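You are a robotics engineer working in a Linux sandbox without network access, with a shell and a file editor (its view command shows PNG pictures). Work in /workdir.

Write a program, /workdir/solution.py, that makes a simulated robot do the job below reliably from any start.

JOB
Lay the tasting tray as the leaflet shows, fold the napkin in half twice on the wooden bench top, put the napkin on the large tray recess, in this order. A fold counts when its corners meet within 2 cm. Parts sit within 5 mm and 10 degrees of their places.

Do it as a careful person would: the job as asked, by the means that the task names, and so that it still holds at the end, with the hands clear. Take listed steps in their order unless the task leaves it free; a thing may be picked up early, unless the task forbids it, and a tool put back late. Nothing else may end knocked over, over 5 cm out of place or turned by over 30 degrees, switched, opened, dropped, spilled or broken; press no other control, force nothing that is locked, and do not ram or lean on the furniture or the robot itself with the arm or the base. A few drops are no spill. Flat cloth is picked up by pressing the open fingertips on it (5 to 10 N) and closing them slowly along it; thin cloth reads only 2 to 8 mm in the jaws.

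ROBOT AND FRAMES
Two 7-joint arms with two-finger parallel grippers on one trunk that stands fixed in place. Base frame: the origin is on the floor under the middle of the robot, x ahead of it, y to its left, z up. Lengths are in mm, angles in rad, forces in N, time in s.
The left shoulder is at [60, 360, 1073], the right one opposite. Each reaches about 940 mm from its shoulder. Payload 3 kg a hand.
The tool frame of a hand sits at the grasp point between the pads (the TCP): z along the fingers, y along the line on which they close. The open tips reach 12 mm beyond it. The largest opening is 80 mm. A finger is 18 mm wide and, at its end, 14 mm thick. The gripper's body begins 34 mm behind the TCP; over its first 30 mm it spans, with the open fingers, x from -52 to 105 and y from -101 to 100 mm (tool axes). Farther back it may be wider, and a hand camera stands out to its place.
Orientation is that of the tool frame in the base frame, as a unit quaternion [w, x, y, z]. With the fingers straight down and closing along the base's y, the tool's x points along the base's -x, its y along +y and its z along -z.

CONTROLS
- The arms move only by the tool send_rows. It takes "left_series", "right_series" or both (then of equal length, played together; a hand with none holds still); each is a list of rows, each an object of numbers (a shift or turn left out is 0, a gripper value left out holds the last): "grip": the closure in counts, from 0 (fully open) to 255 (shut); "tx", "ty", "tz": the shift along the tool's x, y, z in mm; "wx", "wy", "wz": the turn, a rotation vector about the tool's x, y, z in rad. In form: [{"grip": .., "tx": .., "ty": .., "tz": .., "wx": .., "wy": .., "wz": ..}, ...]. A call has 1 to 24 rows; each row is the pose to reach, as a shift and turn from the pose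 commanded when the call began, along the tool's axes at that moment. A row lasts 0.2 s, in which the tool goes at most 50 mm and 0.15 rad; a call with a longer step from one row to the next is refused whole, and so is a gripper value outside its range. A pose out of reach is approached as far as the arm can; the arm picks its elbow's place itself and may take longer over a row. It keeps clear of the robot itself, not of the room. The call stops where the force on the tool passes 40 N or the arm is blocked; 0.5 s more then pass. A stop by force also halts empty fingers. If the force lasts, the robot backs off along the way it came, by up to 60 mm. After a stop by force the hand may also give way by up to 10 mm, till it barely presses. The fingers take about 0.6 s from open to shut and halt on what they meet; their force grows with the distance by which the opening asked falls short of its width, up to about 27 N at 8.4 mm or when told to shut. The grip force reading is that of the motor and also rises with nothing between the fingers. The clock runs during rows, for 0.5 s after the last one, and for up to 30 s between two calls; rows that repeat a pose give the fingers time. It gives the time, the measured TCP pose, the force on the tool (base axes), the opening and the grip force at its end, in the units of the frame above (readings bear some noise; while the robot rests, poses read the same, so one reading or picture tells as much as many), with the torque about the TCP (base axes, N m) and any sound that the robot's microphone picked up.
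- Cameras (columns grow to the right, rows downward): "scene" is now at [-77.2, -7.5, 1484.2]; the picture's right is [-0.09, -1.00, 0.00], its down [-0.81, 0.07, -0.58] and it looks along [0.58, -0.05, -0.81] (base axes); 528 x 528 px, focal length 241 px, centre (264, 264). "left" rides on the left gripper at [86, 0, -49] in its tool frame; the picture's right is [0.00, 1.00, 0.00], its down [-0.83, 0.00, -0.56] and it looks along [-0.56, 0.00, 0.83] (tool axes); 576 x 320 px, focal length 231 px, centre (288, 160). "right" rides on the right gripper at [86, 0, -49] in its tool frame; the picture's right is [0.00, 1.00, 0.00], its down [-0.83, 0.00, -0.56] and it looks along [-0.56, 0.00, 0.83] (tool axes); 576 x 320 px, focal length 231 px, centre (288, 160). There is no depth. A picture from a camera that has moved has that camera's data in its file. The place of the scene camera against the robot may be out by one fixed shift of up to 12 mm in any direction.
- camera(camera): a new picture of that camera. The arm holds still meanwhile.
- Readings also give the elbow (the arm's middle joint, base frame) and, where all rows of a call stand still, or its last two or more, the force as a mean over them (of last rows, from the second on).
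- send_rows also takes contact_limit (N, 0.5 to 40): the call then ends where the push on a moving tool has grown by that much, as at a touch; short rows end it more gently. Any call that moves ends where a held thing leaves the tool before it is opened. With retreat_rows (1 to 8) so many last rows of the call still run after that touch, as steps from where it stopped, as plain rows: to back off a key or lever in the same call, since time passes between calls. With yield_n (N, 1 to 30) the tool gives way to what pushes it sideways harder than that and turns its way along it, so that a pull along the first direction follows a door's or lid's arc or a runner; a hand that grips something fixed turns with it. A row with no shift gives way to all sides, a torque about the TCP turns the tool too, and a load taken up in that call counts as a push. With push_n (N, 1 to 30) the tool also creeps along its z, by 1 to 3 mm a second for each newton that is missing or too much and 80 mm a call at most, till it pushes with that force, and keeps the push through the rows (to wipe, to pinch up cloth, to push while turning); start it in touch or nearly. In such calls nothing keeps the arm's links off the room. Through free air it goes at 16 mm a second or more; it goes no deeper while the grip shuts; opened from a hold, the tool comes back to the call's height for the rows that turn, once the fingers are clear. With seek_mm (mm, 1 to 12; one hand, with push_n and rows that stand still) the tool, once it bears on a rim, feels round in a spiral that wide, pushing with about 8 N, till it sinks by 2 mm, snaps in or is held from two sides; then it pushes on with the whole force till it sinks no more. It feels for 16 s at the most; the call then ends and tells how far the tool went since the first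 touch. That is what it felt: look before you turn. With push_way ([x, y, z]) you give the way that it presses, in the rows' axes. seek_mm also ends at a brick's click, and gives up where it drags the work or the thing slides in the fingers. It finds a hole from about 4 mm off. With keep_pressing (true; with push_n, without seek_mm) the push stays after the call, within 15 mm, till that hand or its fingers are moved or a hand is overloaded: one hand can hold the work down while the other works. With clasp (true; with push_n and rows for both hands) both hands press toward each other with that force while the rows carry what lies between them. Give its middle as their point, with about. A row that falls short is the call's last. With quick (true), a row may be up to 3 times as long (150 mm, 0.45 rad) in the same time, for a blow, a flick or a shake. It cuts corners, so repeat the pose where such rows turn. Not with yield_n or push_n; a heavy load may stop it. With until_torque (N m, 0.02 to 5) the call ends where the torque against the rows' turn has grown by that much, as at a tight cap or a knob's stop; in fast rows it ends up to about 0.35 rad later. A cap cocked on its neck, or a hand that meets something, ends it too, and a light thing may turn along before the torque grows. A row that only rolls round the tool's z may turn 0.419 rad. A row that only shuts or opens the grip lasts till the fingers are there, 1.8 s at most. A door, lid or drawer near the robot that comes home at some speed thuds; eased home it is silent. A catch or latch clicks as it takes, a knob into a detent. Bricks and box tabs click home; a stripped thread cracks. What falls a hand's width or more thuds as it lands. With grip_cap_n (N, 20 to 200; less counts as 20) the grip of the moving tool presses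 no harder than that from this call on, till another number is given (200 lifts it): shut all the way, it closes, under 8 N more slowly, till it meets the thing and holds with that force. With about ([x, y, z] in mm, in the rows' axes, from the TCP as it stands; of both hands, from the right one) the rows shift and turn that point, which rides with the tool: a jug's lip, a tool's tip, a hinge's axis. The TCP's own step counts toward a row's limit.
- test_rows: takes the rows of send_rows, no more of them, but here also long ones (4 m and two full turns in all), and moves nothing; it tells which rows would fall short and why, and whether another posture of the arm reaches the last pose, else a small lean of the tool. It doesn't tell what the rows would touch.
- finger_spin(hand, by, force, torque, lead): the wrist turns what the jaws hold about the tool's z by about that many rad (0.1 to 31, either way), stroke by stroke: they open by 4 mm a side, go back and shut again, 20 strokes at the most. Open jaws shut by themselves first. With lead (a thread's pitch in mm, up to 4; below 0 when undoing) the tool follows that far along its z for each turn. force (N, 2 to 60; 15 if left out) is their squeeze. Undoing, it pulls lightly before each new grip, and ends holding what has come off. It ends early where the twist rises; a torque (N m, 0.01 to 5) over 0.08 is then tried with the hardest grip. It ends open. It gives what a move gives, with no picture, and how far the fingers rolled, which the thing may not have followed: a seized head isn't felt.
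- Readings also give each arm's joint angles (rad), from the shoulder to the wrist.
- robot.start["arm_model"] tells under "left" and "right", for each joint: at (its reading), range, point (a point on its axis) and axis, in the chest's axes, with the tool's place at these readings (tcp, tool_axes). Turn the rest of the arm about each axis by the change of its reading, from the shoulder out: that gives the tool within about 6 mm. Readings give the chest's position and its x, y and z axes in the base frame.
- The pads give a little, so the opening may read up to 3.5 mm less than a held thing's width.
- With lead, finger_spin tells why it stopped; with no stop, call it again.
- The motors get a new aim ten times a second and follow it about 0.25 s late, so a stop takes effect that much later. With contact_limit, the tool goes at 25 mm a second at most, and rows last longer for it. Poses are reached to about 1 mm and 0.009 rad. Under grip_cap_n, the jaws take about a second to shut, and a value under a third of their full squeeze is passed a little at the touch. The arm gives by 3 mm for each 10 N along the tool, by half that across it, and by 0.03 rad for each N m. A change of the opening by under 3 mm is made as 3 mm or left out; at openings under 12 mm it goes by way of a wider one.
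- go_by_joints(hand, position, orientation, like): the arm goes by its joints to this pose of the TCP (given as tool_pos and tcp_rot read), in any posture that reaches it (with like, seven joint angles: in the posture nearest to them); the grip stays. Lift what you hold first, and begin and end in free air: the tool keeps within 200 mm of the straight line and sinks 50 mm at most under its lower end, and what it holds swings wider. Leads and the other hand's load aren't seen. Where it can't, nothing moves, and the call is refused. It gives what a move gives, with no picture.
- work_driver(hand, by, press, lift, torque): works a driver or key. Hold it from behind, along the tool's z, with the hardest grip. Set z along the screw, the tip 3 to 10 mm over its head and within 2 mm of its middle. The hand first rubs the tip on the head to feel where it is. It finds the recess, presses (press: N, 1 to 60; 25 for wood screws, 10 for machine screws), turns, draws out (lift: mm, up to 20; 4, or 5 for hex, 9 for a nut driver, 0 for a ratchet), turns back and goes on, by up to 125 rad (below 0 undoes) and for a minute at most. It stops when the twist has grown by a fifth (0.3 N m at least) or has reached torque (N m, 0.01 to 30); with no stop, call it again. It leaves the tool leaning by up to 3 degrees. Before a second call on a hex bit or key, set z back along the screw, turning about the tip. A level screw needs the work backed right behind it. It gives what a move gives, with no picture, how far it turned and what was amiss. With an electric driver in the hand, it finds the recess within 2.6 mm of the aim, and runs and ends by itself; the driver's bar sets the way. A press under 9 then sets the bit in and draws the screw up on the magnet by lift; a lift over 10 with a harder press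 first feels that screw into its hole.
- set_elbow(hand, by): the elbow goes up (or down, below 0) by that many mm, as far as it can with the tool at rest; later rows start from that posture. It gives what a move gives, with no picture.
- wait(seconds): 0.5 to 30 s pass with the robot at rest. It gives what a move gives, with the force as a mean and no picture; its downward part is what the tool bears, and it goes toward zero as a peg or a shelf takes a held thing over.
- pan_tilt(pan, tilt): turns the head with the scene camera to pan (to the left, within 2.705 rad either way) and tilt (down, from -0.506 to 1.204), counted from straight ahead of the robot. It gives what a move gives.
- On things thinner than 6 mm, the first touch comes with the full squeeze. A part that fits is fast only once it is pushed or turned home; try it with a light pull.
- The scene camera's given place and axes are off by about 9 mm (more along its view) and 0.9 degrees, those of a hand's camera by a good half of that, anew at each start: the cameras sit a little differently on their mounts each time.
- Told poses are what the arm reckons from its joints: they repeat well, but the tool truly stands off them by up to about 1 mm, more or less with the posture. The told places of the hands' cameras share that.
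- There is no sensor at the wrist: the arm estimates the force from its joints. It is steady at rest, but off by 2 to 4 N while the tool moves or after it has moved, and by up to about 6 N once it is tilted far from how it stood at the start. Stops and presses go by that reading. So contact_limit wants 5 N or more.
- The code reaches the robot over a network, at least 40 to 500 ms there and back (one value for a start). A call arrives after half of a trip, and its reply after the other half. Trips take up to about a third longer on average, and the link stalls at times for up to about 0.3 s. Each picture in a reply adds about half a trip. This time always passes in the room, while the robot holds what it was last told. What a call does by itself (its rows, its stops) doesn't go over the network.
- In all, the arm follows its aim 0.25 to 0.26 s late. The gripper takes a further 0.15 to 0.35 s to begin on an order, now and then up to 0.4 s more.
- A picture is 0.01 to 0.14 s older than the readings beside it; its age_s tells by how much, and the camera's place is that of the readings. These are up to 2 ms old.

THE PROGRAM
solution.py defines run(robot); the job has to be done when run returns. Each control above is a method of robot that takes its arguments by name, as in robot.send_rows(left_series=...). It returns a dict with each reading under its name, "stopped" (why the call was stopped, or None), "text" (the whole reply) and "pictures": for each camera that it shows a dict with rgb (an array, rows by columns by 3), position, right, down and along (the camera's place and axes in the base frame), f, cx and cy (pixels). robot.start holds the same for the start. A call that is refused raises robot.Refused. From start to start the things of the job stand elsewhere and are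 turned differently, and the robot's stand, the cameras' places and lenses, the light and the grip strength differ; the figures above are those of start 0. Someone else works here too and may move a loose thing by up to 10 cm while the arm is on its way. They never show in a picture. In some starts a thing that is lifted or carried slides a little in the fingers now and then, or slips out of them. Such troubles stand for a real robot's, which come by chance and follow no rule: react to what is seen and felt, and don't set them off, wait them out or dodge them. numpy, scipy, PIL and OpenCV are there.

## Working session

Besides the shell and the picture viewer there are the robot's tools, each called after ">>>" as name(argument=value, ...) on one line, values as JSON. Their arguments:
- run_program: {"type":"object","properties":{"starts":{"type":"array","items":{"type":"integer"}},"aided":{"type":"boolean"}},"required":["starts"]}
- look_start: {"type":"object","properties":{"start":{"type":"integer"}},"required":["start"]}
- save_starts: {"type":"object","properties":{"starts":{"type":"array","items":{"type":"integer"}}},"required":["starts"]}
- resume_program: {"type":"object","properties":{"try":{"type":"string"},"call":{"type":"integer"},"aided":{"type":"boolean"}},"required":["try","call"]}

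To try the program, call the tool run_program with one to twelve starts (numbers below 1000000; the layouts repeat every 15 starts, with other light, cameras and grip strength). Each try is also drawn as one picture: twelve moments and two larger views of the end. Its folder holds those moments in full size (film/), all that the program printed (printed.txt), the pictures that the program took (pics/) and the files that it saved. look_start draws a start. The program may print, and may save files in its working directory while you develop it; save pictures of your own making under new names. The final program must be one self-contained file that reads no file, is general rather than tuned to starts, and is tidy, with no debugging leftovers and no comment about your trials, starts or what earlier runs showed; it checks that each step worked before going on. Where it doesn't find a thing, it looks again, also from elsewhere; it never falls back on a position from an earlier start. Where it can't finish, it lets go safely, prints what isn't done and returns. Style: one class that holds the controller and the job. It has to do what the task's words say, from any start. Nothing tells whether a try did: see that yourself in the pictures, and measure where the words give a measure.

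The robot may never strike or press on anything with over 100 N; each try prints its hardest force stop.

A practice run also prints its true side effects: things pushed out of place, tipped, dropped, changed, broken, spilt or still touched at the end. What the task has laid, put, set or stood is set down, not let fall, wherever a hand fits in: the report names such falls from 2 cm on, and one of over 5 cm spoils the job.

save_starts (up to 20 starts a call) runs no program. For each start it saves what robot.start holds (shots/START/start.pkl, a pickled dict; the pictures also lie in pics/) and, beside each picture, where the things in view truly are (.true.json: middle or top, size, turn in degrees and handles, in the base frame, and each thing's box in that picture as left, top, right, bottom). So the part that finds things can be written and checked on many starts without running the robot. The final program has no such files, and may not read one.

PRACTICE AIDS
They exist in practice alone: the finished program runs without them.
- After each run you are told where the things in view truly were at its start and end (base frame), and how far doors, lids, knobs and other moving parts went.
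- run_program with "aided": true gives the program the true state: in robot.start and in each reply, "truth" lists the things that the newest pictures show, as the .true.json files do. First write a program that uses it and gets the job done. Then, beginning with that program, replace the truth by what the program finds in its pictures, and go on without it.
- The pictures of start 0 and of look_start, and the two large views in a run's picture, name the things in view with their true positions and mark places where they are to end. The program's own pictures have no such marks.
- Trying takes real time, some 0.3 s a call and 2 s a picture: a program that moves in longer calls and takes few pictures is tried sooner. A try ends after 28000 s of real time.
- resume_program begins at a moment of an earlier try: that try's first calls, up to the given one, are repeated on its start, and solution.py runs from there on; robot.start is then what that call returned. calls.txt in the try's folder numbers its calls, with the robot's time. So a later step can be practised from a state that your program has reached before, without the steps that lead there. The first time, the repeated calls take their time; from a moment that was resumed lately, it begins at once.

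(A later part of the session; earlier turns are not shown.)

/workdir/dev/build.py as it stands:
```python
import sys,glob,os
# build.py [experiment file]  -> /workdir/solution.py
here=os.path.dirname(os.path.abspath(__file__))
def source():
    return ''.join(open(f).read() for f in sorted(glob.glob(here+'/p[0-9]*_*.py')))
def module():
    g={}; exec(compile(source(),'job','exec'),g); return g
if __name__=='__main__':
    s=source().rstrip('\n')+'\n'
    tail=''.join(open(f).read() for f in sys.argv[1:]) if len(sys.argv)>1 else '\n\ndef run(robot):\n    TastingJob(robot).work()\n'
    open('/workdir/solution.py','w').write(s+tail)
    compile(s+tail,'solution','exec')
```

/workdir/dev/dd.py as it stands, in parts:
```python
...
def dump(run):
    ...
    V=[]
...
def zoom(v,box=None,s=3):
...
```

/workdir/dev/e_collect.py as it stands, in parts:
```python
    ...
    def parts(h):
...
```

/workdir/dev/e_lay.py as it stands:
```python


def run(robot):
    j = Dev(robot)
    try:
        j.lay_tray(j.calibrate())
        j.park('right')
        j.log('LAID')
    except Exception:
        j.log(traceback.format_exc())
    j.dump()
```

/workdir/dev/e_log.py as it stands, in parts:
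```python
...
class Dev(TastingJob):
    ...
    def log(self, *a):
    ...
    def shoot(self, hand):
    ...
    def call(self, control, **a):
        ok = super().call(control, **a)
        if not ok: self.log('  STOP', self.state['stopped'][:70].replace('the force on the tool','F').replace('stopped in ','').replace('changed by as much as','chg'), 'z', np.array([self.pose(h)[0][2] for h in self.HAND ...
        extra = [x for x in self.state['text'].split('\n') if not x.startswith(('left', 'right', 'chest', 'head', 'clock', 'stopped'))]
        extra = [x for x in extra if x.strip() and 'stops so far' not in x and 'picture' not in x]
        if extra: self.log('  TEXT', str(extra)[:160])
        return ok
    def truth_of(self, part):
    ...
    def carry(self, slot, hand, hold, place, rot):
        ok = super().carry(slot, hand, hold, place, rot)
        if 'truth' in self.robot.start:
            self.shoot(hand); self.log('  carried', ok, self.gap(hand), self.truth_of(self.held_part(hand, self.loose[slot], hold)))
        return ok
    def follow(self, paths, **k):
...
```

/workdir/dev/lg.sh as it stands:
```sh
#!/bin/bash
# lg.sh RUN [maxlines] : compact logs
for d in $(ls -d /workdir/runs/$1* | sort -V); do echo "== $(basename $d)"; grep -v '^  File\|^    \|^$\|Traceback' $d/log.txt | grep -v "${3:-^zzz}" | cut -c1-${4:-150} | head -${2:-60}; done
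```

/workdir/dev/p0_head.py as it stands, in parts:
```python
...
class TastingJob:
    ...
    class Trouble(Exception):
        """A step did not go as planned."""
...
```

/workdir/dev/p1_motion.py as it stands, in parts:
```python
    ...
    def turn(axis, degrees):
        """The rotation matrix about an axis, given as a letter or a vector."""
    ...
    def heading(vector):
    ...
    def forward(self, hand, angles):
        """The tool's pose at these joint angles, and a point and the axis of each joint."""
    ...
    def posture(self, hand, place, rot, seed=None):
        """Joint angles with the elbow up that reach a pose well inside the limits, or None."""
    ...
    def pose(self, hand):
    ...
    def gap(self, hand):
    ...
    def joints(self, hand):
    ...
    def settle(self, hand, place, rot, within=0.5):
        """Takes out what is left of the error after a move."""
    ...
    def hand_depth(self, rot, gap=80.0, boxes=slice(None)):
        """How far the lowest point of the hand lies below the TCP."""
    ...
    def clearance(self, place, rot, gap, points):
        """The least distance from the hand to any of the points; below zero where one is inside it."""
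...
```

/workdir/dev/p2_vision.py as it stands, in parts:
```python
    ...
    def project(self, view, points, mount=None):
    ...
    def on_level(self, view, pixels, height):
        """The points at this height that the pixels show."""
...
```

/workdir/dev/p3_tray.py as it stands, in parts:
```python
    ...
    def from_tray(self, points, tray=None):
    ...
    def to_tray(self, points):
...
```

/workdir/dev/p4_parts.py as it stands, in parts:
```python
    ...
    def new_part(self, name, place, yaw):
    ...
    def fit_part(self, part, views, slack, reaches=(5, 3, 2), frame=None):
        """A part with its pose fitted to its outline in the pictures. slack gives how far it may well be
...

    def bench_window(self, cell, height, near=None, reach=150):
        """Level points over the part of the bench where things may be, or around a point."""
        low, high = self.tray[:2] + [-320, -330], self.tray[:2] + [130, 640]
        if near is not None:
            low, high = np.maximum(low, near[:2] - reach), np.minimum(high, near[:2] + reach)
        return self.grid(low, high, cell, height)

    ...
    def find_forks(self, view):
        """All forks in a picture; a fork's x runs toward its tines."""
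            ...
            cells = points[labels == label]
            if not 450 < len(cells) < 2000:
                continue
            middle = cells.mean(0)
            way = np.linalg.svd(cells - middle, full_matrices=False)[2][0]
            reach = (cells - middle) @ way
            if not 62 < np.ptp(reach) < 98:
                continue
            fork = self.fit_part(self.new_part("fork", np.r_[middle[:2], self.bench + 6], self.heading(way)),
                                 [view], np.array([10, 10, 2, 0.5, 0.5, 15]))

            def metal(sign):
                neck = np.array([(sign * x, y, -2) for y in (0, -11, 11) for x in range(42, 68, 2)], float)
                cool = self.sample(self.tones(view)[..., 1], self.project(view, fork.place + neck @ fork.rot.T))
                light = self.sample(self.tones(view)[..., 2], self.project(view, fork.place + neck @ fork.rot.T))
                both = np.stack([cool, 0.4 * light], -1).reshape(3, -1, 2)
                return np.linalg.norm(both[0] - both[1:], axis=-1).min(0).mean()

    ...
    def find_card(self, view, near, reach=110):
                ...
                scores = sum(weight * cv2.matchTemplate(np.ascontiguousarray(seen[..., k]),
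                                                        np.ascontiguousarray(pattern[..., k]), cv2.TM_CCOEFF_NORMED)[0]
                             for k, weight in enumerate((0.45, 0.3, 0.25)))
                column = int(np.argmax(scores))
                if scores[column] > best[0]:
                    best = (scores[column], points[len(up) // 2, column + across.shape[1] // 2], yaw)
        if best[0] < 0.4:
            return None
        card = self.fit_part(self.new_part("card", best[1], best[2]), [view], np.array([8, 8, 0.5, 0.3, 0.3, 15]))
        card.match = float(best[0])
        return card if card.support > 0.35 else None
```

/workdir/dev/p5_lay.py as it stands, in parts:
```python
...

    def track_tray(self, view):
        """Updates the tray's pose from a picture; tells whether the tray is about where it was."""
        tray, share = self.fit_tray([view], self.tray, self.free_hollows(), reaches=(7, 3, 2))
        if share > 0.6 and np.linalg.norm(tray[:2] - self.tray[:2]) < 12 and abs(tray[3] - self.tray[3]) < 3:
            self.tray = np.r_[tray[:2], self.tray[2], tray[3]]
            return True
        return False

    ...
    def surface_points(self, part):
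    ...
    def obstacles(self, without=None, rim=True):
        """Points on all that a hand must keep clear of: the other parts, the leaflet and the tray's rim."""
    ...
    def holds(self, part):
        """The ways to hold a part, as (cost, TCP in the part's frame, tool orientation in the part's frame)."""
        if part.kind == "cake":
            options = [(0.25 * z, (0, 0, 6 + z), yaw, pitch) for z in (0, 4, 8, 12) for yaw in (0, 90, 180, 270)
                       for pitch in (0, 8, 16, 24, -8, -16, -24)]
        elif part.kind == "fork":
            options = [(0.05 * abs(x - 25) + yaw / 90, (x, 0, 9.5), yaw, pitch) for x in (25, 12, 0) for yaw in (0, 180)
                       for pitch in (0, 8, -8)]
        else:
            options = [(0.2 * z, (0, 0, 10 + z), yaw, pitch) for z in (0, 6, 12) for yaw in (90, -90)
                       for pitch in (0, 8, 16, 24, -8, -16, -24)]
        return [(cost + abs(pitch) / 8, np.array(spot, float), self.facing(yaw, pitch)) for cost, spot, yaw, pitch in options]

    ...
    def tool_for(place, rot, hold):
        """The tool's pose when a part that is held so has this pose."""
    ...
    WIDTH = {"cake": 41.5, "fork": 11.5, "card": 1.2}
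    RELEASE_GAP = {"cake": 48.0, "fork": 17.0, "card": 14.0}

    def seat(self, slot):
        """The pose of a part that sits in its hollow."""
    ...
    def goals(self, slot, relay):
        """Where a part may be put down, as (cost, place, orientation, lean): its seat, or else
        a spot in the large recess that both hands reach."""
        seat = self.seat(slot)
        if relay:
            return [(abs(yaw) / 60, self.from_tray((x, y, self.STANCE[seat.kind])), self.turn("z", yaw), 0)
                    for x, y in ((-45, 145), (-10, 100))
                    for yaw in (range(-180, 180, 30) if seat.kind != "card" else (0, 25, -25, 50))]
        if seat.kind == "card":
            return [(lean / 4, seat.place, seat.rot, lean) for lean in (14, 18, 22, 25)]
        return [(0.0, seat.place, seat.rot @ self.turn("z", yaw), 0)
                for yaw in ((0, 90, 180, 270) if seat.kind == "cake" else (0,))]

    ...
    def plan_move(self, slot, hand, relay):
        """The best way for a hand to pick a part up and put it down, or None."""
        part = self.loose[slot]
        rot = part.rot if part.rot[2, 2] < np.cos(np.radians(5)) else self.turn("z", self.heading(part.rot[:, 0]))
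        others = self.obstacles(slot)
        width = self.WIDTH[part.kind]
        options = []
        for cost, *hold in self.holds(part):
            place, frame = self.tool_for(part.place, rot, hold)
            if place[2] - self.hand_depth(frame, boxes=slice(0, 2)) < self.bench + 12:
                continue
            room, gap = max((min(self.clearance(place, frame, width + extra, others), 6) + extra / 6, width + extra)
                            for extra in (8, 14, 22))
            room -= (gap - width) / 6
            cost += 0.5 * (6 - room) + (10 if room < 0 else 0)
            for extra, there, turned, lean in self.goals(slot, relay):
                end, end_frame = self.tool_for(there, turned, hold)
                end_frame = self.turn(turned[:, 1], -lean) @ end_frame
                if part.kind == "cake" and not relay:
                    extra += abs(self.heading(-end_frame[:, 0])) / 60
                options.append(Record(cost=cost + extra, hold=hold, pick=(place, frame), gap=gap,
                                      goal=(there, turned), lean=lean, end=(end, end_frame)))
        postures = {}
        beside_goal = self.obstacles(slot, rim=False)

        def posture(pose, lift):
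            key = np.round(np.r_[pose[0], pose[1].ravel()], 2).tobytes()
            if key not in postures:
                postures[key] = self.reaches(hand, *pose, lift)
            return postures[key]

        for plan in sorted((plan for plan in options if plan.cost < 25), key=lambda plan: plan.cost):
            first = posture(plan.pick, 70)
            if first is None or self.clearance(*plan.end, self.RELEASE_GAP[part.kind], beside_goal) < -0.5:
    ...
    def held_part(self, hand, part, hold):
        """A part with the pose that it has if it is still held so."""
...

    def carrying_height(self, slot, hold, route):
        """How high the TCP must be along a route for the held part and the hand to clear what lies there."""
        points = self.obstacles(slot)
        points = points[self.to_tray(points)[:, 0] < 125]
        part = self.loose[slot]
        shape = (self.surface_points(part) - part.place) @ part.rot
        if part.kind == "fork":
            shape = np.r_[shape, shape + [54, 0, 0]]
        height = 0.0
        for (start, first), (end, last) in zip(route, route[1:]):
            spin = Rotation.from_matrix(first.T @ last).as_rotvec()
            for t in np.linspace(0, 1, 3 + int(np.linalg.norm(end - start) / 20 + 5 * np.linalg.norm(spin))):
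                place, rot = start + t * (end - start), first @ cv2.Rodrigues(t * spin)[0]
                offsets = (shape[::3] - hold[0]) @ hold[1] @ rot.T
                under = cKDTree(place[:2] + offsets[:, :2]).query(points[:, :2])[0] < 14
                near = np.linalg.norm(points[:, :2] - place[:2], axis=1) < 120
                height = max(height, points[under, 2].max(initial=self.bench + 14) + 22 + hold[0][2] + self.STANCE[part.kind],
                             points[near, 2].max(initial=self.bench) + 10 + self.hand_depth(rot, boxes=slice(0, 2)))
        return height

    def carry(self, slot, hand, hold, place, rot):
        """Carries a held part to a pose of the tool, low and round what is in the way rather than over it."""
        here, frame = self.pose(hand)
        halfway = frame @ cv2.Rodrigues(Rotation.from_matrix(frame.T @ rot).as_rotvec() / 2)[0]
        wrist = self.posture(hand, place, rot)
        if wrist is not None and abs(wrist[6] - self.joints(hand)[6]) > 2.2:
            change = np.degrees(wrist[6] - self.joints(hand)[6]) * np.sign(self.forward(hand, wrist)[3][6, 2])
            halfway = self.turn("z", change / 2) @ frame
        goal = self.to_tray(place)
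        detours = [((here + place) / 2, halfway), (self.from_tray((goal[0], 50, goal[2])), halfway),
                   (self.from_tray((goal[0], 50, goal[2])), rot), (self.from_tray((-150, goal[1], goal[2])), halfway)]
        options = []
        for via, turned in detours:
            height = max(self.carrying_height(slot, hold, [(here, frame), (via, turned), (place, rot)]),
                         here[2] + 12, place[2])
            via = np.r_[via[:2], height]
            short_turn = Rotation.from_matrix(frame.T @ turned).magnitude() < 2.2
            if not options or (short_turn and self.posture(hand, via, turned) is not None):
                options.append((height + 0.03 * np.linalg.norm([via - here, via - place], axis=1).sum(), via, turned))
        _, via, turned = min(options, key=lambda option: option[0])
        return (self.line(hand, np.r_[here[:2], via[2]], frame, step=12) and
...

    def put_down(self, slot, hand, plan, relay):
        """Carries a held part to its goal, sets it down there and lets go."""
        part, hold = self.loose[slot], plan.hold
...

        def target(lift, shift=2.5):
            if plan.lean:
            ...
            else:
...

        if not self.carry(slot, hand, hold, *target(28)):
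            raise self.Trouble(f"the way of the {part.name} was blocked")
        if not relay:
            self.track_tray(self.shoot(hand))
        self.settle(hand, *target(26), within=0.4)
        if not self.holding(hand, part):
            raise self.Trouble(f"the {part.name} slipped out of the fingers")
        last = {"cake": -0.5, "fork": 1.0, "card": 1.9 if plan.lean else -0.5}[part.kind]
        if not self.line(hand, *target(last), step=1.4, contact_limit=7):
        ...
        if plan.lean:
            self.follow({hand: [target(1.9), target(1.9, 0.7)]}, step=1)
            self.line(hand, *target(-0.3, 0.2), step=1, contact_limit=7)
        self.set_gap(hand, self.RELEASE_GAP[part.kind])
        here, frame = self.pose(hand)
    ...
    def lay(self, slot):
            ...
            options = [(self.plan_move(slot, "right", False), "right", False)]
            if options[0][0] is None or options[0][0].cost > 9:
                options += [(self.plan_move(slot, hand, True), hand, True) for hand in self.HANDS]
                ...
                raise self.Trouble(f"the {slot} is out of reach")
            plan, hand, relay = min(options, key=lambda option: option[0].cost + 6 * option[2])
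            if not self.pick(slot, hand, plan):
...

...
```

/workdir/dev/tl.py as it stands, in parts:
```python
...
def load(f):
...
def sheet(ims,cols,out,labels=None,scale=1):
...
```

>>> run_program(starts=[0,1,2,4,5,7], aided=true)

```text
start 0: the program ran to its end; ended at 386 s after 238 calls; force stops 0; side effects: none; picture: runs/008_start0/film.png
truly, at the start (base frame, mm): tasting tray middle [801.0, -197.0, 747.0], turned -90.0 degrees; flavour card middle [612.0, 190.0, 773.0], turned -82.0 degrees; iced petit four middle [612.0, -121.0, 763.0], turned -117.0 degrees; iced petit four middle [702.0, 166.0, 758.0], turned -60.0 degrees; iced petit four middle [611.0, -215.0, 763.0], turned 45.0 degrees; iced petit four middle [672.0, 90.0, 761.0], turned -90.0 degrees; cake fork middle [572.0, -366.0, 746.0], turned 0.0 degrees; cake fork middle [639.0, -364.0, 746.0], turned 15.0 degrees; napkin middle [824.0, 244.0, 758.0], its own corners [[816.0, 341.0, 741.0], [766.0, 268.0, 741.0], [832.0, 112.0, 741.0], [938.0, 290.0, 741.0]], 35% lying open; wooden bench top top [874.0, 370.0, 740.0], turned -90.0 degrees; large tray recess top [802.0, -95.0, 749.0], turned -90.0 degrees; clothes peg middle [642.0, 395.0, 748.0], turned -10.0 degrees; sample plate middle [635.0, -83.0, 743.0], turned -90.0 degrees
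truly, at the end (base frame, mm): tasting tray middle [808.0, -309.0, 747.0], turned -100.0 degrees; flavour card middle [880.0, -276.0, 782.0], turned -89.0 degrees; iced petit four middle [814.0, -353.0, 766.0], turned 171.0 degrees; iced petit four middle [803.0, -418.0, 767.0], turned -9.0 degrees; iced petit four middle [745.0, -343.0, 766.0], turned -9.0 degrees; iced petit four middle [734.0, -407.0, 766.0], turned 171.0 degrees; cake fork middle [572.0, -366.0, 746.0], turned 0.0 degrees; cake fork middle [639.0, -364.0, 746.0], turned 15.0 degrees; napkin middle [824.0, 244.0, 758.0], its own corners [[816.0, 341.0, 741.0], [766.0, 268.0, 741.0], [832.0, 112.0, 741.0], [938.0, 290.0, 741.0]], 35% lying open; wooden bench top top [874.0, 370.0, 740.0], turned -90.0 degrees; large tray recess top [825.0, -209.0, 749.0], turned -100.0 degrees; sample plate middle [635.0, -83.0, 743.0], turned -90.0 degrees; leaflet middle [1075.0, 7.0, 873.0], turned -91.0 degrees; clothes peg middle [642.0, 395.0, 748.0], turned -10.0 degrees

start 1: the program ran to its end; ended at 737 s after 364 calls; force stops 0; side effects: none; picture: runs/008_start1/film.png
truly, at the start (base frame, mm): tasting tray middle [841.0, -161.0, 747.0], turned -91.0 degrees; flavour card middle [689.0, 194.0, 773.0], turned -77.0 degrees; iced petit four middle [628.0, -146.0, 763.0], turned 91.0 degrees; iced petit four middle [603.0, 19.0, 761.0], turned -89.0 degrees; iced petit four middle [671.0, -231.0, 763.0], turned 85.0 degrees; iced petit four middle [628.0, -49.0, 763.0], turned 78.0 degrees; cake fork middle [594.0, -339.0, 746.0], turned 163.0 degrees; cake fork middle [692.0, -365.0, 746.0], turned 1.0 degrees; napkin middle [769.0, 231.0, 757.0], its own corners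 [[746.0, 321.0, 742.0], [732.0, 242.0, 749.0], [831.0, 117.0, 741.0], [781.0, 278.0, 761.0]], 25% lying open; wooden bench top top [874.0, 370.0, 740.0], turned -90.0 degrees; large tray recess top [843.0, -59.0, 749.0], turned -91.0 degrees; clothes peg middle [642.0, 395.0, 748.0], turned -10.0 degrees; sample plate middle [654.0, -90.0, 743.0], turned -91.0 degrees
truly, at the end (base frame, mm): tasting tray middle [841.0, -161.0, 747.0], turned -91.0 degrees; flavour card middle [800.0, -15.0, 782.0], turned -65.0 degrees; iced petit four middle [853.0, -204.0, 766.0], turned 89.0 degrees; iced petit four middle [852.0, -270.0, 767.0], turned 179.0 degrees; iced petit four middle [782.0, -203.0, 766.0], turned -1.0 degrees; iced petit four middle [782.0, -269.0, 766.0], turned 89.0 degrees; cake fork middle [594.0, -339.0, 746.0], turned 163.0 degrees; cake fork middle [692.0, -365.0, 746.0], turned 1.0 degrees; napkin middle [769.0, 231.0, 757.0], its own corners [[746.0, 321.0, 742.0], [732.0, 242.0, 749.0], [831.0, 117.0, 741.0], [781.0, 278.0, 761.0]], 25% lying open; large tray recess top [843.0, -59.0, 749.0], turned -91.0 degrees; sample plate middle [654.0, -90.0, 743.0], turned -91.0 degrees; leaflet middle [1085.0, -53.0, 873.0], turned -90.0 degrees

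start 2: the program ran to its end; ended at 513 s after 257 calls; force stops 1, the hardest at 40 N; side effects: none; picture: runs/008_start2/film.png
truly, at the start (base frame, mm): tasting tray middle [805.0, -197.0, 747.0], turned -92.0 degrees; flavour card middle [628.0, 268.0, 773.0], turned -88.0 degrees; iced petit four middle [627.0, 34.0, 763.0], turned 53.0 degrees; iced petit four middle [581.0, -43.0, 762.0], turned 166.0 degrees; iced petit four middle [648.0, -64.0, 763.0], turned -3.0 degrees; iced petit four middle [713.0, 152.0, 757.0], turned 164.0 degrees; cake fork middle [584.0, -343.0, 746.0], turned -7.0 degrees; cake fork middle [638.0, -362.0, 746.0], turned 2.0 degrees; napkin middle [815.0, 249.0, 760.0], its own corners [[804.0, 341.0, 742.0], [786.0, 246.0, 741.0], [837.0, 108.0, 741.0], [889.0, 300.0, 741.0]], 25% lying open; wooden bench top top [874.0, 370.0, 740.0], turned -90.0 degrees; large tray recess top [809.0, -95.0, 749.0], turned -92.0 degrees; clothes peg middle [642.0, 395.0, 748.0], turned -10.0 degrees; sample plate middle [626.0, -105.0, 743.0], turned -92.0 degrees
truly, at the end (base frame, mm): tasting tray middle [805.0, -197.0, 747.0], turned -92.0 degrees; flavour card middle [881.0, -300.0, 782.0], turned -92.0 degrees; iced petit four middle [816.0, -241.0, 766.0], turned -2.0 degrees; iced petit four middle [814.0, -306.0, 767.0], turned 88.0 degrees; iced petit four middle [747.0, -238.0, 766.0], turned -2.0 degrees; iced petit four middle [745.0, -304.0, 766.0], turned 88.0 degrees; cake fork middle [776.0, -354.0, 755.0], turned -93.0 degrees; cake fork middle [776.0, -389.0, 755.0], turned -92.0 degrees; napkin middle [815.0, 249.0, 760.0], its own corners [[804.0, 341.0, 742.0], [786.0, 246.0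, 741.0], [837.0, 108.0, 741.0], [889.0, 300.0, 741.0]], 25% lying open; wooden bench top top [874.0, 370.0, 740.0], turned -90.0 degrees; large tray recess top [809.0, -95.0, 749.0], turned -92.0 degrees; clothes peg middle [642.0, 395.0, 748.0], turned -10.0 degrees

start 4: the program ran to its end; ended at 412 s after 216 calls; force stops 0; side effects: none; picture: runs/008_start4/film.png
truly, at the start (base frame, mm): tasting tray middle [800.0, -234.0, 747.0], turned -87.0 degrees; flavour card middle [593.0, 83.0, 773.0], turned -107.0 degrees; iced petit four middle [627.0, -184.0, 763.0], turned -86.0 degrees; iced petit four middle [728.0, 38.0, 758.0], turned -138.0 degrees; iced petit four middle [600.0, -265.0, 763.0], turned -76.0 degrees; iced petit four middle [575.0, -31.0, 761.0], turned -74.0 degrees; cake fork middle [597.0, -411.0, 746.0], turned 11.0 degrees; cake fork middle [645.0, -391.0, 746.0], turned 6.0 degrees; napkin middle [822.0, 156.0, 758.0], its own corners [[801.0, 248.0, 741.0], [767.0, 168.0, 741.0], [824.0, -15.0, 741.0], [858.0, 207.0, 743.0]], 31% lying open; wooden bench top top [874.0, 320.0, 740.0], turned -90.0 degrees; large tray recess top [794.0, -133.0, 749.0], turned -87.0 degrees; sample plate middle [627.0, -145.0, 743.0], turned -90.0 degrees; clothes peg middle [642.0, 345.0, 748.0], turned -10.0 degrees
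truly, at the end (base frame, mm): tasting tray middle [800.0, -234.0, 747.0], turned -87.0 degrees; flavour card middle [860.0, -332.0, 771.0], turned -87.0 degrees; iced petit four middle [815.0, -277.0, 766.0], turned 93.0 degrees; iced petit four middle [818.0, -342.0, 767.0], turned 3.0 degrees; iced petit four middle [745.0, -280.0, 766.0], turned 93.0 degrees; iced petit four middle [749.0, -346.0, 766.0], turned -177.0 degrees; cake fork middle [597.0, -411.0, 746.0], turned 11.0 degrees; cake fork middle [645.0, -391.0, 746.0], turned 6.0 degrees; napkin middle [822.0, 156.0, 758.0], its own corners [[801.0, 248.0, 741.0], [767.0, 168.0, 741.0], [824.0, -15.0, 741.0], [858.0, 207.0, 743.0]], 31% lying open; wooden bench top top [874.0, 320.0, 740.0], turned -90.0 degrees; large tray recess top [794.0, -133.0, 749.0], turned -87.0 degrees; clothes peg middle [642.0, 345.0, 748.0], turned -10.0 degrees

start 5: the program ran to its end; ended at 393 s after 248 calls; force stops 0; side effects: none; picture: runs/008_start5/film.png
truly, at the start (base frame, mm): tasting tray middle [815.0, -287.0, 747.0], turned -87.0 degrees; flavour card middle [618.0, 69.0, 773.0], turned -102.0 degrees; iced petit four middle [654.0, -252.0, 763.0], turned 78.0 degrees; iced petit four middle [626.0, -328.0, 764.0], turned -173.0 degrees; iced petit four middle [673.0, 92.0, 757.0], turned 168.0 degrees; iced petit four middle [585.0, -136.0, 762.0], turned -9.0 degrees; cake fork middle [563.0, -325.0, 746.0], turned 177.0 degrees; cake fork middle [659.0, -440.0, 746.0], turned 4.0 degrees; napkin middle [812.0, 108.0, 758.0], its own corners [[796.0, 202.0, 742.0], [768.0, 112.0, 741.0], [843.0, -27.0, 741.0], [853.0, 147.0, 745.0]], 27% lying open; wooden bench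 top top [874.0, 270.0, 740.0], turned -90.0 degrees; large tray recess top [811.0, -185.0, 749.0], turned -87.0 degrees; clothes peg middle [642.0, 295.0, 748.0], turned -10.0 degrees
truly, at the end (base frame, mm): tasting tray middle [815.0, -287.0, 747.0], turned -87.0 degrees; flavour card middle [898.0, -382.0, 782.0], turned -87.0 degrees; iced petit four middle [829.0, -330.0, 766.0], turned -177.0 degrees; iced petit four middle [833.0, -397.0, 767.0], turned 3.0 degrees; iced petit four middle [760.0, -333.0, 766.0], turned 3.0 degrees; iced petit four middle [764.0, -399.0, 766.0], turned -178.0 degrees; cake fork middle [563.0, -325.0, 746.0], turned 177.0 degrees; cake fork middle [800.0, -447.0, 755.0], turned -85.0 degrees; napkin middle [812.0, 108.0, 758.0], its own corners [[796.0, 202.0, 742.0], [768.0, 112.0, 741.0], [843.0, -27.0, 741.0], [853.0, 147.0, 745.0]], 27% lying open; wooden bench top top [874.0, 270.0, 740.0], turned -90.0 degrees; large tray recess top [811.0, -186.0, 749.0], turned -87.0 degrees; sample plate middle [627.0, -195.0, 743.0], turned -90.0 degrees; clothes peg middle [642.0, 295.0, 748.0], turned -10.0 degrees

start 7: the program ran to its end; ended at 452 s after 285 calls; force stops 0; side effects: none; picture: runs/008_start7/film.png
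truly, at the start (base frame, mm): tasting tray middle [794.0, -167.0, 747.0], turned -90.0 degrees; flavour card middle [689.0, 221.0, 773.0], turned -78.0 degrees; iced petit four middle [616.0, -33.0, 763.0], turned -145.0 degrees; iced petit four middle [582.0, 67.0, 762.0], turned -64.0 degrees; iced petit four middle [627.0, -160.0, 763.0], turned -86.0 degrees; iced petit four middle [726.0, 131.0, 757.0], turned -85.0 degrees; cake fork middle [601.0, -288.0, 746.0], turned 2.0 degrees; cake fork middle [645.0, -303.0, 746.0], turned -1.0 degrees; napkin middle [820.0, 261.0, 756.0], its own corners [[786.0, 373.0, 741.0], [776.0, 286.0, 741.0], [840.0, 144.0, 741.0], [935.0, 329.0, 741.0]], 37% lying open; wooden bench top top [874.0, 420.0, 740.0], turned -90.0 degrees; large tray recess top [794.0, -65.0, 749.0], turned -90.0 degrees; sample plate middle [626.0, -45.0, 743.0], turned -89.0 degrees; clothes peg middle [642.0, 445.0, 748.0], turned -10.0 degrees
truly, at the end (base frame, mm): tasting tray middle [794.0, -168.0, 747.0], turned -90.0 degrees; flavour card middle [873.0, -268.0, 782.0], turned -90.0 degrees; iced petit four middle [807.0, -211.0, 766.0], turned 180.0 degrees; iced petit four middle [807.0, -277.0, 767.0], turned -90.0 degrees; iced petit four middle [737.0, -211.0, 766.0], turned -90.0 degrees; iced petit four middle [736.0, -277.0, 766.0], turned 180.0 degrees; cake fork middle [771.0, -327.0, 755.0], turned -90.0 degrees; cake fork middle [771.0, -361.0, 755.0], turned -90.0 degrees; napkin middle [820.0, 261.0, 756.0], its own corners [[786.0, 373.0, 741.0], [776.0, 286.0, 741.0], [840.0, 144.0, 741.0], [935.0, 329.0, 741.0]], 37% lying open; wooden bench top top [874.0, 420.0, 740.0], turned -90.0 degrees; large tray recess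 top [794.0, -66.0, 749.0], turned -90.0 degrees; clothes peg middle [642.0, 445.0, 748.0], turned -10.0 degrees
```

```bash
cd /workdir/dev; ./lg.sh 008 40 'inspect.*0\.[89].*tilt\|pick.*True\|seated.*True\|inspect.* 1.00'
```

```text
== 008_start0
28 search card
66   carried True 39.1 err [-1.2 -0.1 10.3] yaw -0 tilt 1/0
71   STOP row 16 (right hand): F changed by as mu z [1029.9  782.7]
113   carried True 39.1 err [ 0.3 -0.  -0.6] yaw -0 tilt 0/0
154 pick chocolate right False cost 1.0 [0. 0. 6.] pitch 8 lean 0 gap 79.9 0.1
196   carried True 39.1 err [-0.6 -0.1 -0.1] yaw -0 tilt 0/0
256   carried True 39.1 err [ 0.2  0.3 -1.3] yaw -0 tilt 0/0
264   STOP row 20 (left hand): F changed by as muc z [ 771.2 1029.8]
302   carried True 40.1 err [-0.8 -0.2  0.5] yaw -0 tilt 1/0
357   carried True 1.4 err [ -9.2 -14.   23.8] yaw -2 tilt 21/14
363   STOP row 13 (right hand): F changed by as mu z [1029.6  811.5]
380 seated card False [ 1.1 -0.6  0. ] 1.4 0.02 err [ -10.3 -145.9    0.3] yaw -9 tilt 0/0
386 inspect card [ 888.4 -277.8  778.4] 0.67 err [ 8.3 -1.8 -8. ] yaw 1 tilt 0/1
<run_path>.TastingJob.Trouble: the card is out of reach
== 008_start1
35 search card
79   carried True 38.9 err [ 0.4 -0.7 -1. ] yaw -0 tilt 0/0
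142   carried True 39.7 err [-0.1  0.1  0. ] yaw -0 tilt 0/0
204   carried True 40.0 err [-0.1 -0.2 -1. ] yaw -0 tilt 0/0
258   carried True 38.9 err [-0.3 -0.6 -0.6] yaw -0 tilt 1/0
320   carried True 1.6 err [-0.5  0.   0.6] yaw -0 tilt 1/1
393   carried True 1.6 err [ 0.  -0.4 -0.5] yaw -0 tilt 0/0
427 inspect card [805.4 -13.5 780.4] 0.77 err [ 5.4  2.5 -6. ] yaw 0 tilt 0/1
459   carried True 1.6 err [ 0.2 -0.1 -7.1] yaw -0 tilt 1/0
521   carried True 1.6 err [-0.2 -1.   1.2] yaw -0 tilt 1/0
564 inspect card [805.6 -12.8 780.3] 0.78 err [ 5.5  2.2 -6.1] yaw -0 tilt 0/1
595   carried True 1.6 err [-0.5 -0.3 -6.8] yaw 0 tilt 0/0
638 inspect card [804.4  -4.5 777.7] 0.77 err [ 3.3 10.5 -8.7] yaw 0 tilt 0/1
667   carried True 1.6 err [-3.9  7.9 -8.9] yaw 0 tilt 0/0
693 inspect card [809.3 -20.2 779.9] 0.74 err [ 5.2  2.8 -6.5] yaw -0 tilt 0/1
725   carried True 1.6 err [-0.8  0.2 -6.8] yaw -0 tilt 0/0
<run_path>.TastingJob.Trouble: the card does not sit in its place
== 008_start2
36 search card
90   carried True 39.6 err [-0.3 -0.3 -2.2] yaw 0 tilt 0/0
154   carried True 39.0 err [-1.1  0.  -1.5] yaw -0 tilt 1/0
220   carried True 39.3 err [-0.9 -0.4 -1. ] yaw 0 tilt 1/0
299   carried True 39.4 err [-1.4 -0.7 23.4] yaw 0 tilt 6/0
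306   STOP row 4 (right hand): F changed by as muc z [1030.2  795.2]
366   carried True 1.7 err [-0.4 -0.2 -0.7] yaw 0 tilt 14/14
377   STOP row 3 (right hand): F changed by as muc z [1029.8  795.3]
430   carried True 11.4 err [ 0.4 -0.9 -1.2] yaw 0 tilt 1/0
439   STOP row 1 (right hand): F passed its limit  z [1029.8  765.8]
483   carried True 11.4 err [ 0.4 -0.6 -0.7] yaw 1 tilt 3/0
513 LAID
== 008_start4
34 search card
88   carried True 38.9 err [ 0.2  0.2 -0.2] yaw -0 tilt 0/0
159   carried True 39.8 err [-0.8 -0.5 -0.5] yaw -0 tilt 0/0
190 inspect pistachio [ 600.4 -264.8  762.4] 0.76 err [ 0.4  0.2 -0.6] yaw -1 tilt 0/1
224   carried True 39.4 err [-0.2 -0.   1.8] yaw 1 tilt 0/0
285   carried True 39.4 err [ 0.2 -0.   0.2] yaw 0 tilt 0/0
344   carried True 1.5 err [-0.4  0.8  0.1] yaw 0 tilt 14/14
372 seated card False [-2.  -0.  -0.2] 1.1 0.03 err [21.8  2.3 11.1] yaw 1 tilt 56/1
379 search card
<run_path>.TastingJob.Trouble: the card is not in sight
== 008_start5
30 search card
71   carried True 39.3 err [1.7 0.3 0.9] yaw 1 tilt 1/0
124   carried True 39.8 err [-0.1 -1.  -0.1] yaw 1 tilt 1/0
132   STOP row 19 (right hand): F changed by as mu z [1030.3  773.8]
178   carried True 39.3 err [ 0.3 -0.2  0.1] yaw 1 tilt 1/0
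217 pick pistachio right False cost 3.0 [0. 0. 6.] pitch -24 lean 0 gap 79.9 0.2
230 inspect pistachio [674.5  91.8 754.7] 0.46 err [ 1.5 -0.2 -2.3] yaw 2 tilt 0/5
261   carried True 38.2 err [-0.6  0.  -1.6] yaw -0 tilt 5/0
316   carried True 1.5 err [ 1.5 -1.1  0.2] yaw -0 tilt 14/14
366   carried True 11.3 err [ 1.3 -0.4  0.1] yaw -0 tilt 0/0
382 search outer fork
<run_path>.TastingJob.Trouble: the outer fork is out of reach
== 008_start7
28 search card
80   carried True 39.4 err [ 0.1 -0.2  0.7] yaw -0 tilt 0/0
140   carried True 39.1 err [-0.8 -0.3 -0.4] yaw -0 tilt 4/0
186   carried True 38.9 err [-0.4 -0.4  6.5] yaw 0 tilt 0/0
193   STOP row 19 (right hand): F changed by as mu z [1029.6  778.2]
244   carried True 39.4 err [ 0.6 -0.4 -0.4] yaw -0 tilt 0/0
268 inspect card [688.2 220.7 777.6] 0.67 err [-0.6 -0.3  0.2] yaw -0 tilt 0/2
292   carried True 1.6 err [-1.3 -0.6 -1. ] yaw -0 tilt 1/1
313 inspect card [752.  -22.7 787.4] 0.77 err [ 0.2 -0.7  1. ] yaw 0 tilt 0/2
336   carried True 1.6 err [ 0.3 -1.  -0.1] yaw 0 tilt 14/14
341   STOP row 18 (right hand): F changed by as mu z [1030.1  800.7]
386   carried True 11.3 err [ 1.1 -0.8 -0.4] yaw 0 tilt 0/0
429   carried True 11.3 err [ 1.3 -0.8 -1.1] yaw -0 tilt 0/0
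452 LAID
```

```bash
cd /workdir/dev; cat > t_card.py <<'EOF'
from dd import *
ims=[];lab=[]
for run in ('007_start4','007_start2','007_start1','008_start0','008_start1','008_start4','008_start5','008_start7'):
    j,V=dump(run); n=0
    for v in V:
        if v.gap<3 and v.tag.startswith(('carry','put_down')) and n<2:
            n+=1
            ims.append(zoom(v,s=3)[70*3:300*3,258*3:318*3][::-1,::-1].copy()); lab.append(run[2:3]+'_'+run[9:]+' %d'%v.index)
            if v.tag.startswith('carry'): break
sheet(ims[:11],11,'/tmp/a.png',lab,0.75)
j,V=dump('008_start5'); v=V[-1]
j.laid=pickle.load(open('/workdir/runs/008_start5/dump.pkl','rb'))['laid']
f=j.find_forks(v); print([(k.place,j.heading(k.rot[:,0]),k.sure) for k in f])
j.loose['outer fork']=[k for k in f if k.place[0]<600][0]
for h in j.holds(j.loose['outer fork'])[:6]:
    p=j.loose['outer fork']; pose=j.tool_for(p.place,p.rot,h[1:]); end=j.tool_for(j.seat('outer fork').place,j.seat('outer fork').rot,h[1:])
    print(h[0],pose[0],j.posture('right',*pose),j.posture('right',*end),j.clearance(*end,17,j.obstacles('outer fork',False)))
print(j.plan_move('outer fork','right',False),j.plan_move('outer fork','right',True))
EOF
python3 t_card.py; grep 'outer' ../runs/008_start5/log.txt | head -3
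```

```text
[(array([ 565.6, -298.6,  745.6]), -92.68968817936504, np.True_)]
0.0 [ 564.4 -323.6  755.1] [ 0.1  0.5 -0.   2.3  0.   0.3  1.7] [-0.2  1.1 -0.   1.2  0.   0.9 -0.2] 5.628801807169507
1.0 [ 564.4 -323.6  755.1] [ 0.2  0.5 -0.1  2.3 -0.2  0.3  1.9] [-0.2  1.  -0.   1.4  0.1  0.6 -0.3] 5.684814416178447
1.0 [ 564.4 -323.6  755.1] [-0.1  0.5  0.1  2.3  0.2  0.3  1.4] [-0.1  1.2 -0.   0.9 -0.   1.1 -0.2] 5.552869453641115
2.0 [ 564.4 -323.6  755.1] [ 0.1  0.5  0.   2.3 -0.   0.3 -1.4] [-0.2  1.1  0.   1.2 -0.   0.9 -3.3] 5.628801807169508
3.0 [ 564.4 -323.6  755.1] [-0.1  0.5  0.2  2.3  0.2  0.3 -1.7] [-0.2  1.2 -0.   0.9 -0.   1.1 -3.3] 5.552869453641112
3.0 [ 564.4 -323.6  755.1] [ 0.2  0.5 -0.1  2.3 -0.2  0.3 -1.2] [-0.2  1.   0.   1.4  0.   0.6 -3.4] 5.6848144161784475
namespace(cost=0.0, hold=[array([25. ,  0. ,  9.5]), array([[-1.,  0.,  0.],
       [ 0.,  1.,  0.],
       [ 0.,  0., -1.]])], pick=(array([ 564.4, -323.6,  755.1]), array([[ 0.,  1.,  0.],
       [ 1., -0.,  0.],
       [ 0.,  0., -1.]])), gap=33.5, goal=(array([ 776.8, -482.9,  755.2]), array([[ 1., -0.,  0.],
       [ 0.,  1.,  0.],
       [ 0.,  0.,  1.]])), lean=0, end=(array([ 801.8, -481.8,  764.7]), array([[-1., -0.,  0.],
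       [-0.,  1.,  0.],
       [ 0.,  0., -1.]]))) namespace(cost=0.0, hold=[array([25. ,  0. ,  9.5]), array([[-1.,  0.,  0.],
       [ 0.,  1.,  0.],
       [ 0.,  0., -1.]])], pick=(array([ 564.4, -323.6,  755.1]), array([[ 0.,  1.,  0.],
       [ 1., -0.,  0.],
       [ 0.,  0., -1.]])), gap=33.5, goal=(array([ 764.9, -144.8,  755.2]), array([[1., 0., 0.],
       [0., 1., 0.],
       [0., 0., 1.]])), lean=0, end=(array([ 789.9, -144.8,  764.7]), array([[-1.,  0.,  0.],
       [ 0.,  1.,  0.],
       [ 0.,  0., -1.]])))
382 search outer fork
393 inspect outer fork [ 566.  -298.9  746.3] 0.78 err [ 1.9 -0.8  0.1] yaw 1 tilt 0/20
<run_path>.TastingJob.Trouble: the outer fork is out of reach
```

View /tmp/a.png

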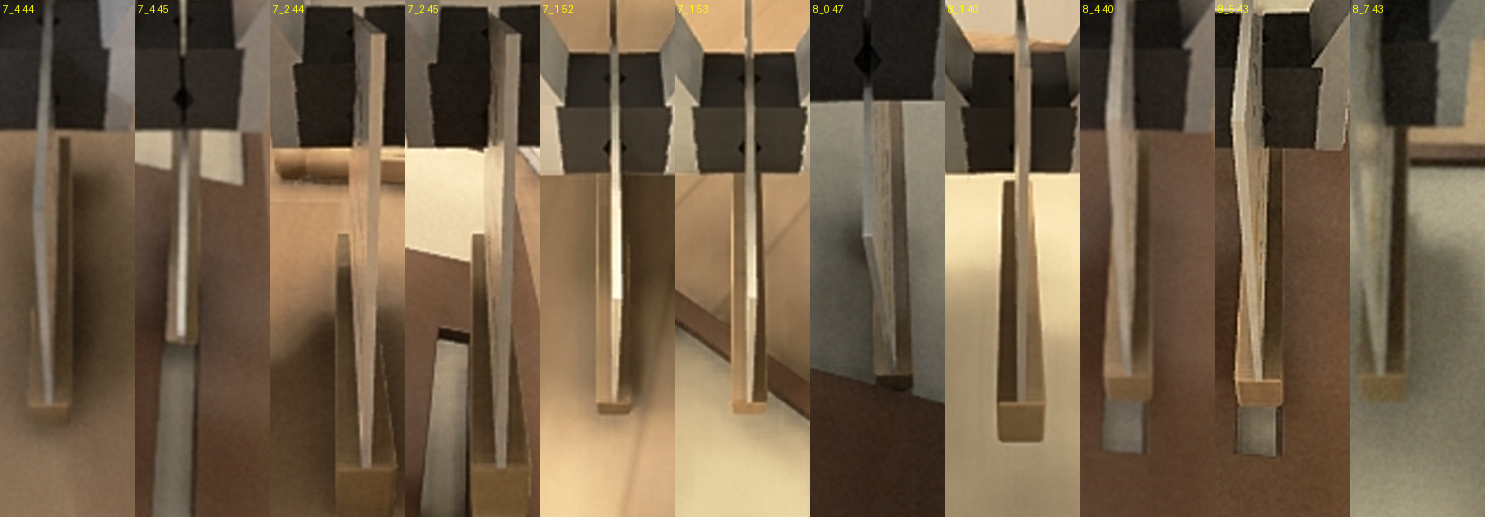

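```bash
cd /workdir/dev; python3 - <<'EOF'
s=open('p5_lay.py').read()
a=s.index('    def carrying_height('); b=s.index('    def put_down(')
s=s[:a]+'''    def carrying_height(self, slot, hold, route):
        """How high the TCP must be along a route for the held part and the hand to clear the other parts."""
        points = self.obstacles(slot, rim=False)
        points = points[self.to_tray(points)[:, 0] < 125]
        part = self.loose[slot]
        shape = (self.surface_points(part) - part.place) @ part.rot
        if part.kind == "fork":
            shape = np.r_[shape, shape + [54, 0, 0]]
        top, height = -np.inf, -np.inf
        for (start, first), (end, last) in zip(route, route[1:]):
            spin = Rotation.from_matrix(first.T @ last).as_rotvec()
            for t in np.linspace(0, 1, 3 + int(np.linalg.norm(end - start) / 20 + 5 * np.linalg.norm(spin))):
                place, rot = start + t * (end - start), first @ cv2.Rodrigues(t * spin)[0]
                offsets = (shape[::3] - hold[0]) @ hold[1] @ rot.T
                under = cKDTree(place[:2] + offsets[:, :2]).query(points[:, :2])[0] < 9
                near = np.linalg.norm(points[:, :2] - place[:2], axis=1) < 120
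                top = max(top, points[under, 2].max(initial=-np.inf))
                height = max(height, points[near, 2].max(initial=self.bench + 14) + 8
                             + self.hand_depth(rot, boxes=slice(0, 2)))
        return max(height, top + 24 + hold[0][2] + self.STANCE[part.kind])

    def carry(self, slot, hand, hold, place, rot):
        """Carries a held part to a pose of the tool, low and round what is in the way rather than over it."""
        here, frame = self.pose(hand)
        kind = self.loose[slot].kind
        on_bench = self.bench + hold[0][2] + self.STANCE[kind]
        halfway = frame @ cv2.Rodrigues(Rotation.from_matrix(frame.T @ rot).as_rotvec() / 2)[0]
        wrist = self.posture(hand, place, rot)
        if wrist is not None and abs(wrist[6] - self.joints(hand)[6]) > 2.2:
            change = np.degrees(wrist[6] - self.joints(hand)[6]) * np.sign(self.forward(hand, wrist)[3][6, 2])
            halfway = self.turn("z", change / 2) @ frame
        goal = self.to_tray(place)
        detours = [((here + place) / 2, halfway), (self.from_tray((-150, goal[1], 0)), halfway)]
        detours += [(self.from_tray((goal[0] - back, 55, 0)), turned) for back in (0, 12, 24) for turned in (rot, halfway)]
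        options = []
        for via, turned in detours:
            height = max(self.carrying_height(slot, hold, [(here, frame), (via, turned), (place, rot)]),
                         here[2] + 8, on_bench + (27 if kind == "card" else 40))
            via = np.r_[via[:2], height]
            short_turn = Rotation.from_matrix(frame.T @ turned).magnitude() < 2.2
            if not options or (short_turn and self.posture(hand, via, turned) is not None):
                options.append((height + 0.03 * np.linalg.norm([via - here, via - place], axis=1).sum(), via, turned))
        _, via, turned = min(options, key=lambda option: option[0])
        legs = [(via, turned), (np.r_[place[:2], max(via[2], place[2])], rot)]
        if kind == "card":
            # A card that is let fall topples, so it goes close over each level and steps up at each edge.
            line = np.linspace(here, via, 40)
            outside = np.cumprod((np.abs(self.to_tray(line)[:, :2]) > self.TRAY_HALF + [25, 52]).any(1)).sum()
            low = max(self.carrying_height(slot, hold, [(here, frame), (line[max(outside - 1, 0)], frame)]), here[2] + 10)
            legs = [(np.r_[line[outside - 1, :2], low], frame)] * int(outside > 1) + legs
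            legs[-1][0][2] = max(legs[-1][0][2], via[2] + 8)
        for there, turned in legs:
            here, frame = self.pose(hand)
            if not (self.line(hand, np.r_[here[:2], there[2]], frame, step=10)
                    and self.line(hand, there, turned, step=22, swing=0.11)):
                return False
        return self.line(hand, place, rot, step=4, contact_limit=8)

'''+s[b:]
s=s.replace('''            if not (self.line(hand, np.r_[here[:2], there[2]], frame, step=10)
                    and self.line(hand, there, turned, step=22, swing=0.11)):
                return False
        return self.line(hand, place, rot, step=4, contact_limit=8)
''','''            if there[2] > here[2] + 2 and not self.line(hand, np.r_[here[:2], there[2]], frame, step=10):
                return False
            if not self.line(hand, there, turned, step=22, swing=0.11):
                return False
        return True
''')
s=s.replace('''        if not self.carry(slot, hand, hold, *target(28)):
            raise self.Trouble(f"the way of the {part.name} was blocked")
        if not relay:
            self.track_tray(self.shoot(hand))
        self.settle(hand, *target(26), within=0.4)
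''','''        if not self.carry(slot, hand, hold, *target(31)):
            raise self.Trouble(f"the way of the {part.name} was blocked")
        if not relay and not self.track_tray(self.shoot(hand)):
            self.doubt_tray = True
        self.settle(hand, *target(31), within=0.4)
''').replace('''        if not relay and not self.track_tray(self.shoot(hand)):
            self.doubt_tray = True
''','''        if not relay:
            self.track_tray(self.shoot(hand))
''')
s=s.replace('''"card": 1.9 if plan.lean else -0.5}''','''"card": 2.2 if plan.lean else -0.5}''')
s=s.replace('''            self.follow({hand: [target(1.9), target(1.9, 0.7)]}, step=1)
            self.line(hand, *target(-0.3, 0.2), step=1, contact_limit=7)
''','''            self.follow({hand: [target(2.2), target(2.0, -1.5)]}, step=1)
            self.line(hand, *target(-0.5, -2.0), step=0.7, contact_limit=7)
''')
s=s.replace("for lean in (14, 18, 22, 25)]","for lean in (17, 21, 25)]").replace("[(lean / 4, seat.place","[((lean - 17) / 4, seat.place")
s=s.replace('''        rot = part.rot if part.rot[2, 2] < np.cos(np.radians(5)) else self.turn("z", self.heading(part.rot[:, 0]))''','''        tilted = part.kind == "cake" and part.rot[2, 2] < np.cos(np.radians(4.5))
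        rot = part.rot if tilted else self.turn("z", self.heading(part.rot[:, 0]))''')
s=s.replace('''(0.05 * abs(x - 25) + yaw / 90, (x, 0, 9.5), yaw, pitch) for x in (25, 12, 0) for yaw in (0, 180)
                       for pitch in (0, 8, -8)]''','''(0.05 * abs(x - 26) + yaw / 90, (x, 0, 9.5), yaw, pitch) for x in (29, 27.5, 26, 24.5, 23, 12)
                       for yaw in (0, 180) for pitch in (0, 8, -8)]''')
s=s.replace('''        others = self.obstacles(slot)
        width''','''        others, beside_goal = self.obstacles(slot), self.obstacles(slot, rim=False)
        width''').replace('''        beside_goal = self.obstacles(slot, rim=False)

''','''
''')
s=s.replace('''                options.append(Record(cost=cost + extra, hold=hold, pick=(place, frame), gap=gap,
''','''                if part.kind == "fork" and not relay:
                    extra += max(3 - self.clearance(end, end_frame, self.RELEASE_GAP["fork"], beside_goal), 0)
                options.append(Record(cost=cost + extra, hold=hold, pick=(place, frame), gap=gap, tight=room < 0,
''')
s=s.replace('"fork": 17.0, "card": 14.0}','"fork": 16.0, "card": 14.0}')
s=s.replace("if options[0][0] is None or options[0][0].cost > 9:","if options[0][0] is None or options[0][0].tight:")
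s=s.replace("key=lambda option: option[0].cost + 6 * option[2])","key=lambda option: (option[0].tight, option[2], option[0].cost))")
# tray moves carry the laid parts along
s=s.replace('''    def track_tray(self, view):''','''    def move_tray(self, tray):
        """Enters a new place of the tray, which takes along what has been laid on it."""
        tray = np.r_[tray[:2], self.tray[2], tray[3]]
        for part in self.laid.values():
            part.place = self.from_tray(self.to_tray(part.place), tray)
            part.rot = self.turn("z", tray[3] - self.tray[3]) @ part.rot
        self.tray = tray

    def track_tray(self, view):''').replace("            self.tray = np.r_[tray[:2], self.tray[2], tray[3]]\n            return True","            self.move_tray(tray)\n            return True").replace("                self.tray = np.r_[tray[:2], self.tray[2], tray[3]]\n                return\n","                self.move_tray(tray)\n                return\n")
open('p5_lay.py','w').write(s)

s=open('p4_parts.py').read()
s=s.replace('''    def bench_window(''','''    def onto_tray(self, view, place):
        """A place reckoned for a part on the bench, put right along the line of sight if it is on the tray."""
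        raised = self.on_level(view, self.project(view, place), place[2] + self.TRAY_BASE)
        return raised if (np.abs(self.to_tray(raised)[:2]) < self.TRAY_HALF).all() else place

    def bench_window(''')
s=s.replace('''            fork = self.fit_part(self.new_part("fork", np.r_[middle[:2], self.bench + 6], self.heading(way)),
                                 [view], np.array([10, 10, 2, 0.5, 0.5, 15]))''','''            fork = self.new_part("fork", self.onto_tray(view, np.r_[middle[:2], self.bench + 6]), self.heading(way))
            fork = self.fit_part(fork, [view], np.array([10, 10, 2, 0.5, 0.5, 15]))''')
s=s.replace('''        card = self.fit_part(self.new_part("card", best[1], best[2]), [view], np.array([8, 8, 0.5, 0.3, 0.3, 15]))''','''        card = self.new_part("card", self.onto_tray(view, best[1]), best[2])
        card = self.fit_part(card, [view], np.array([8, 8, 0.5, 0.3, 0.3, 15]))''')
open('p4_parts.py','w').write(s)
s=open('e_log.py').read()
s=s.replace("np.array([self.pose(h)[0][2] for h in self.HANDS]))","[(round(float(self.pose(h)[0][2]),1), self.state[h+'_force']) for h in self.HANDS if h+'_series' in a])")
s=s.replace("self.shoot(hand); self.log('  carried', ok, self.gap(hand), self.truth_of(self.held_part(hand, self.loose[slot], hold)))","self.shoot(hand); self.log('  carried', slot, ok, self.gap(hand), self.truth_of(self.held_part(hand, self.loose[slot], hold)))")
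open('e_log.py','w').write(s)
EOF
cat > lg.sh <<'EOF'
#!/bin/bash
# lg.sh RUN [maxlines] : only the unusual lines
for d in $(ls -d /workdir/runs/$1* | sort -V); do echo "== $(basename $d)"; python3 - $d/log.txt ${2:-40} <<'PY'
import sys,re
n=0
for l in open(sys.argv[1]):
    if re.match(r'  File|    |$',l.rstrip()) or 'Traceback' in l or 'search card' in l: continue
    m=re.search(r'err \[(.*?)\] yaw (-?\d+) tilt (\d+)/(\d+)',l)
    if m and 'False' not in l:
        e=max(abs(float(x)) for x in m.group(1).split())
        if e<2.5 and abs(int(m.group(2)))<3 and abs(int(m.group(3))-int(m.group(4)))<6: continue
    if re.search('pick .* True',l): continue
    print(l.rstrip()[:150]); n+=1
    if n>=int(sys.argv[2]): break
PY
done
EOF
python3 build.py e_log.py e_lay.py
```

```text
(no output)
```

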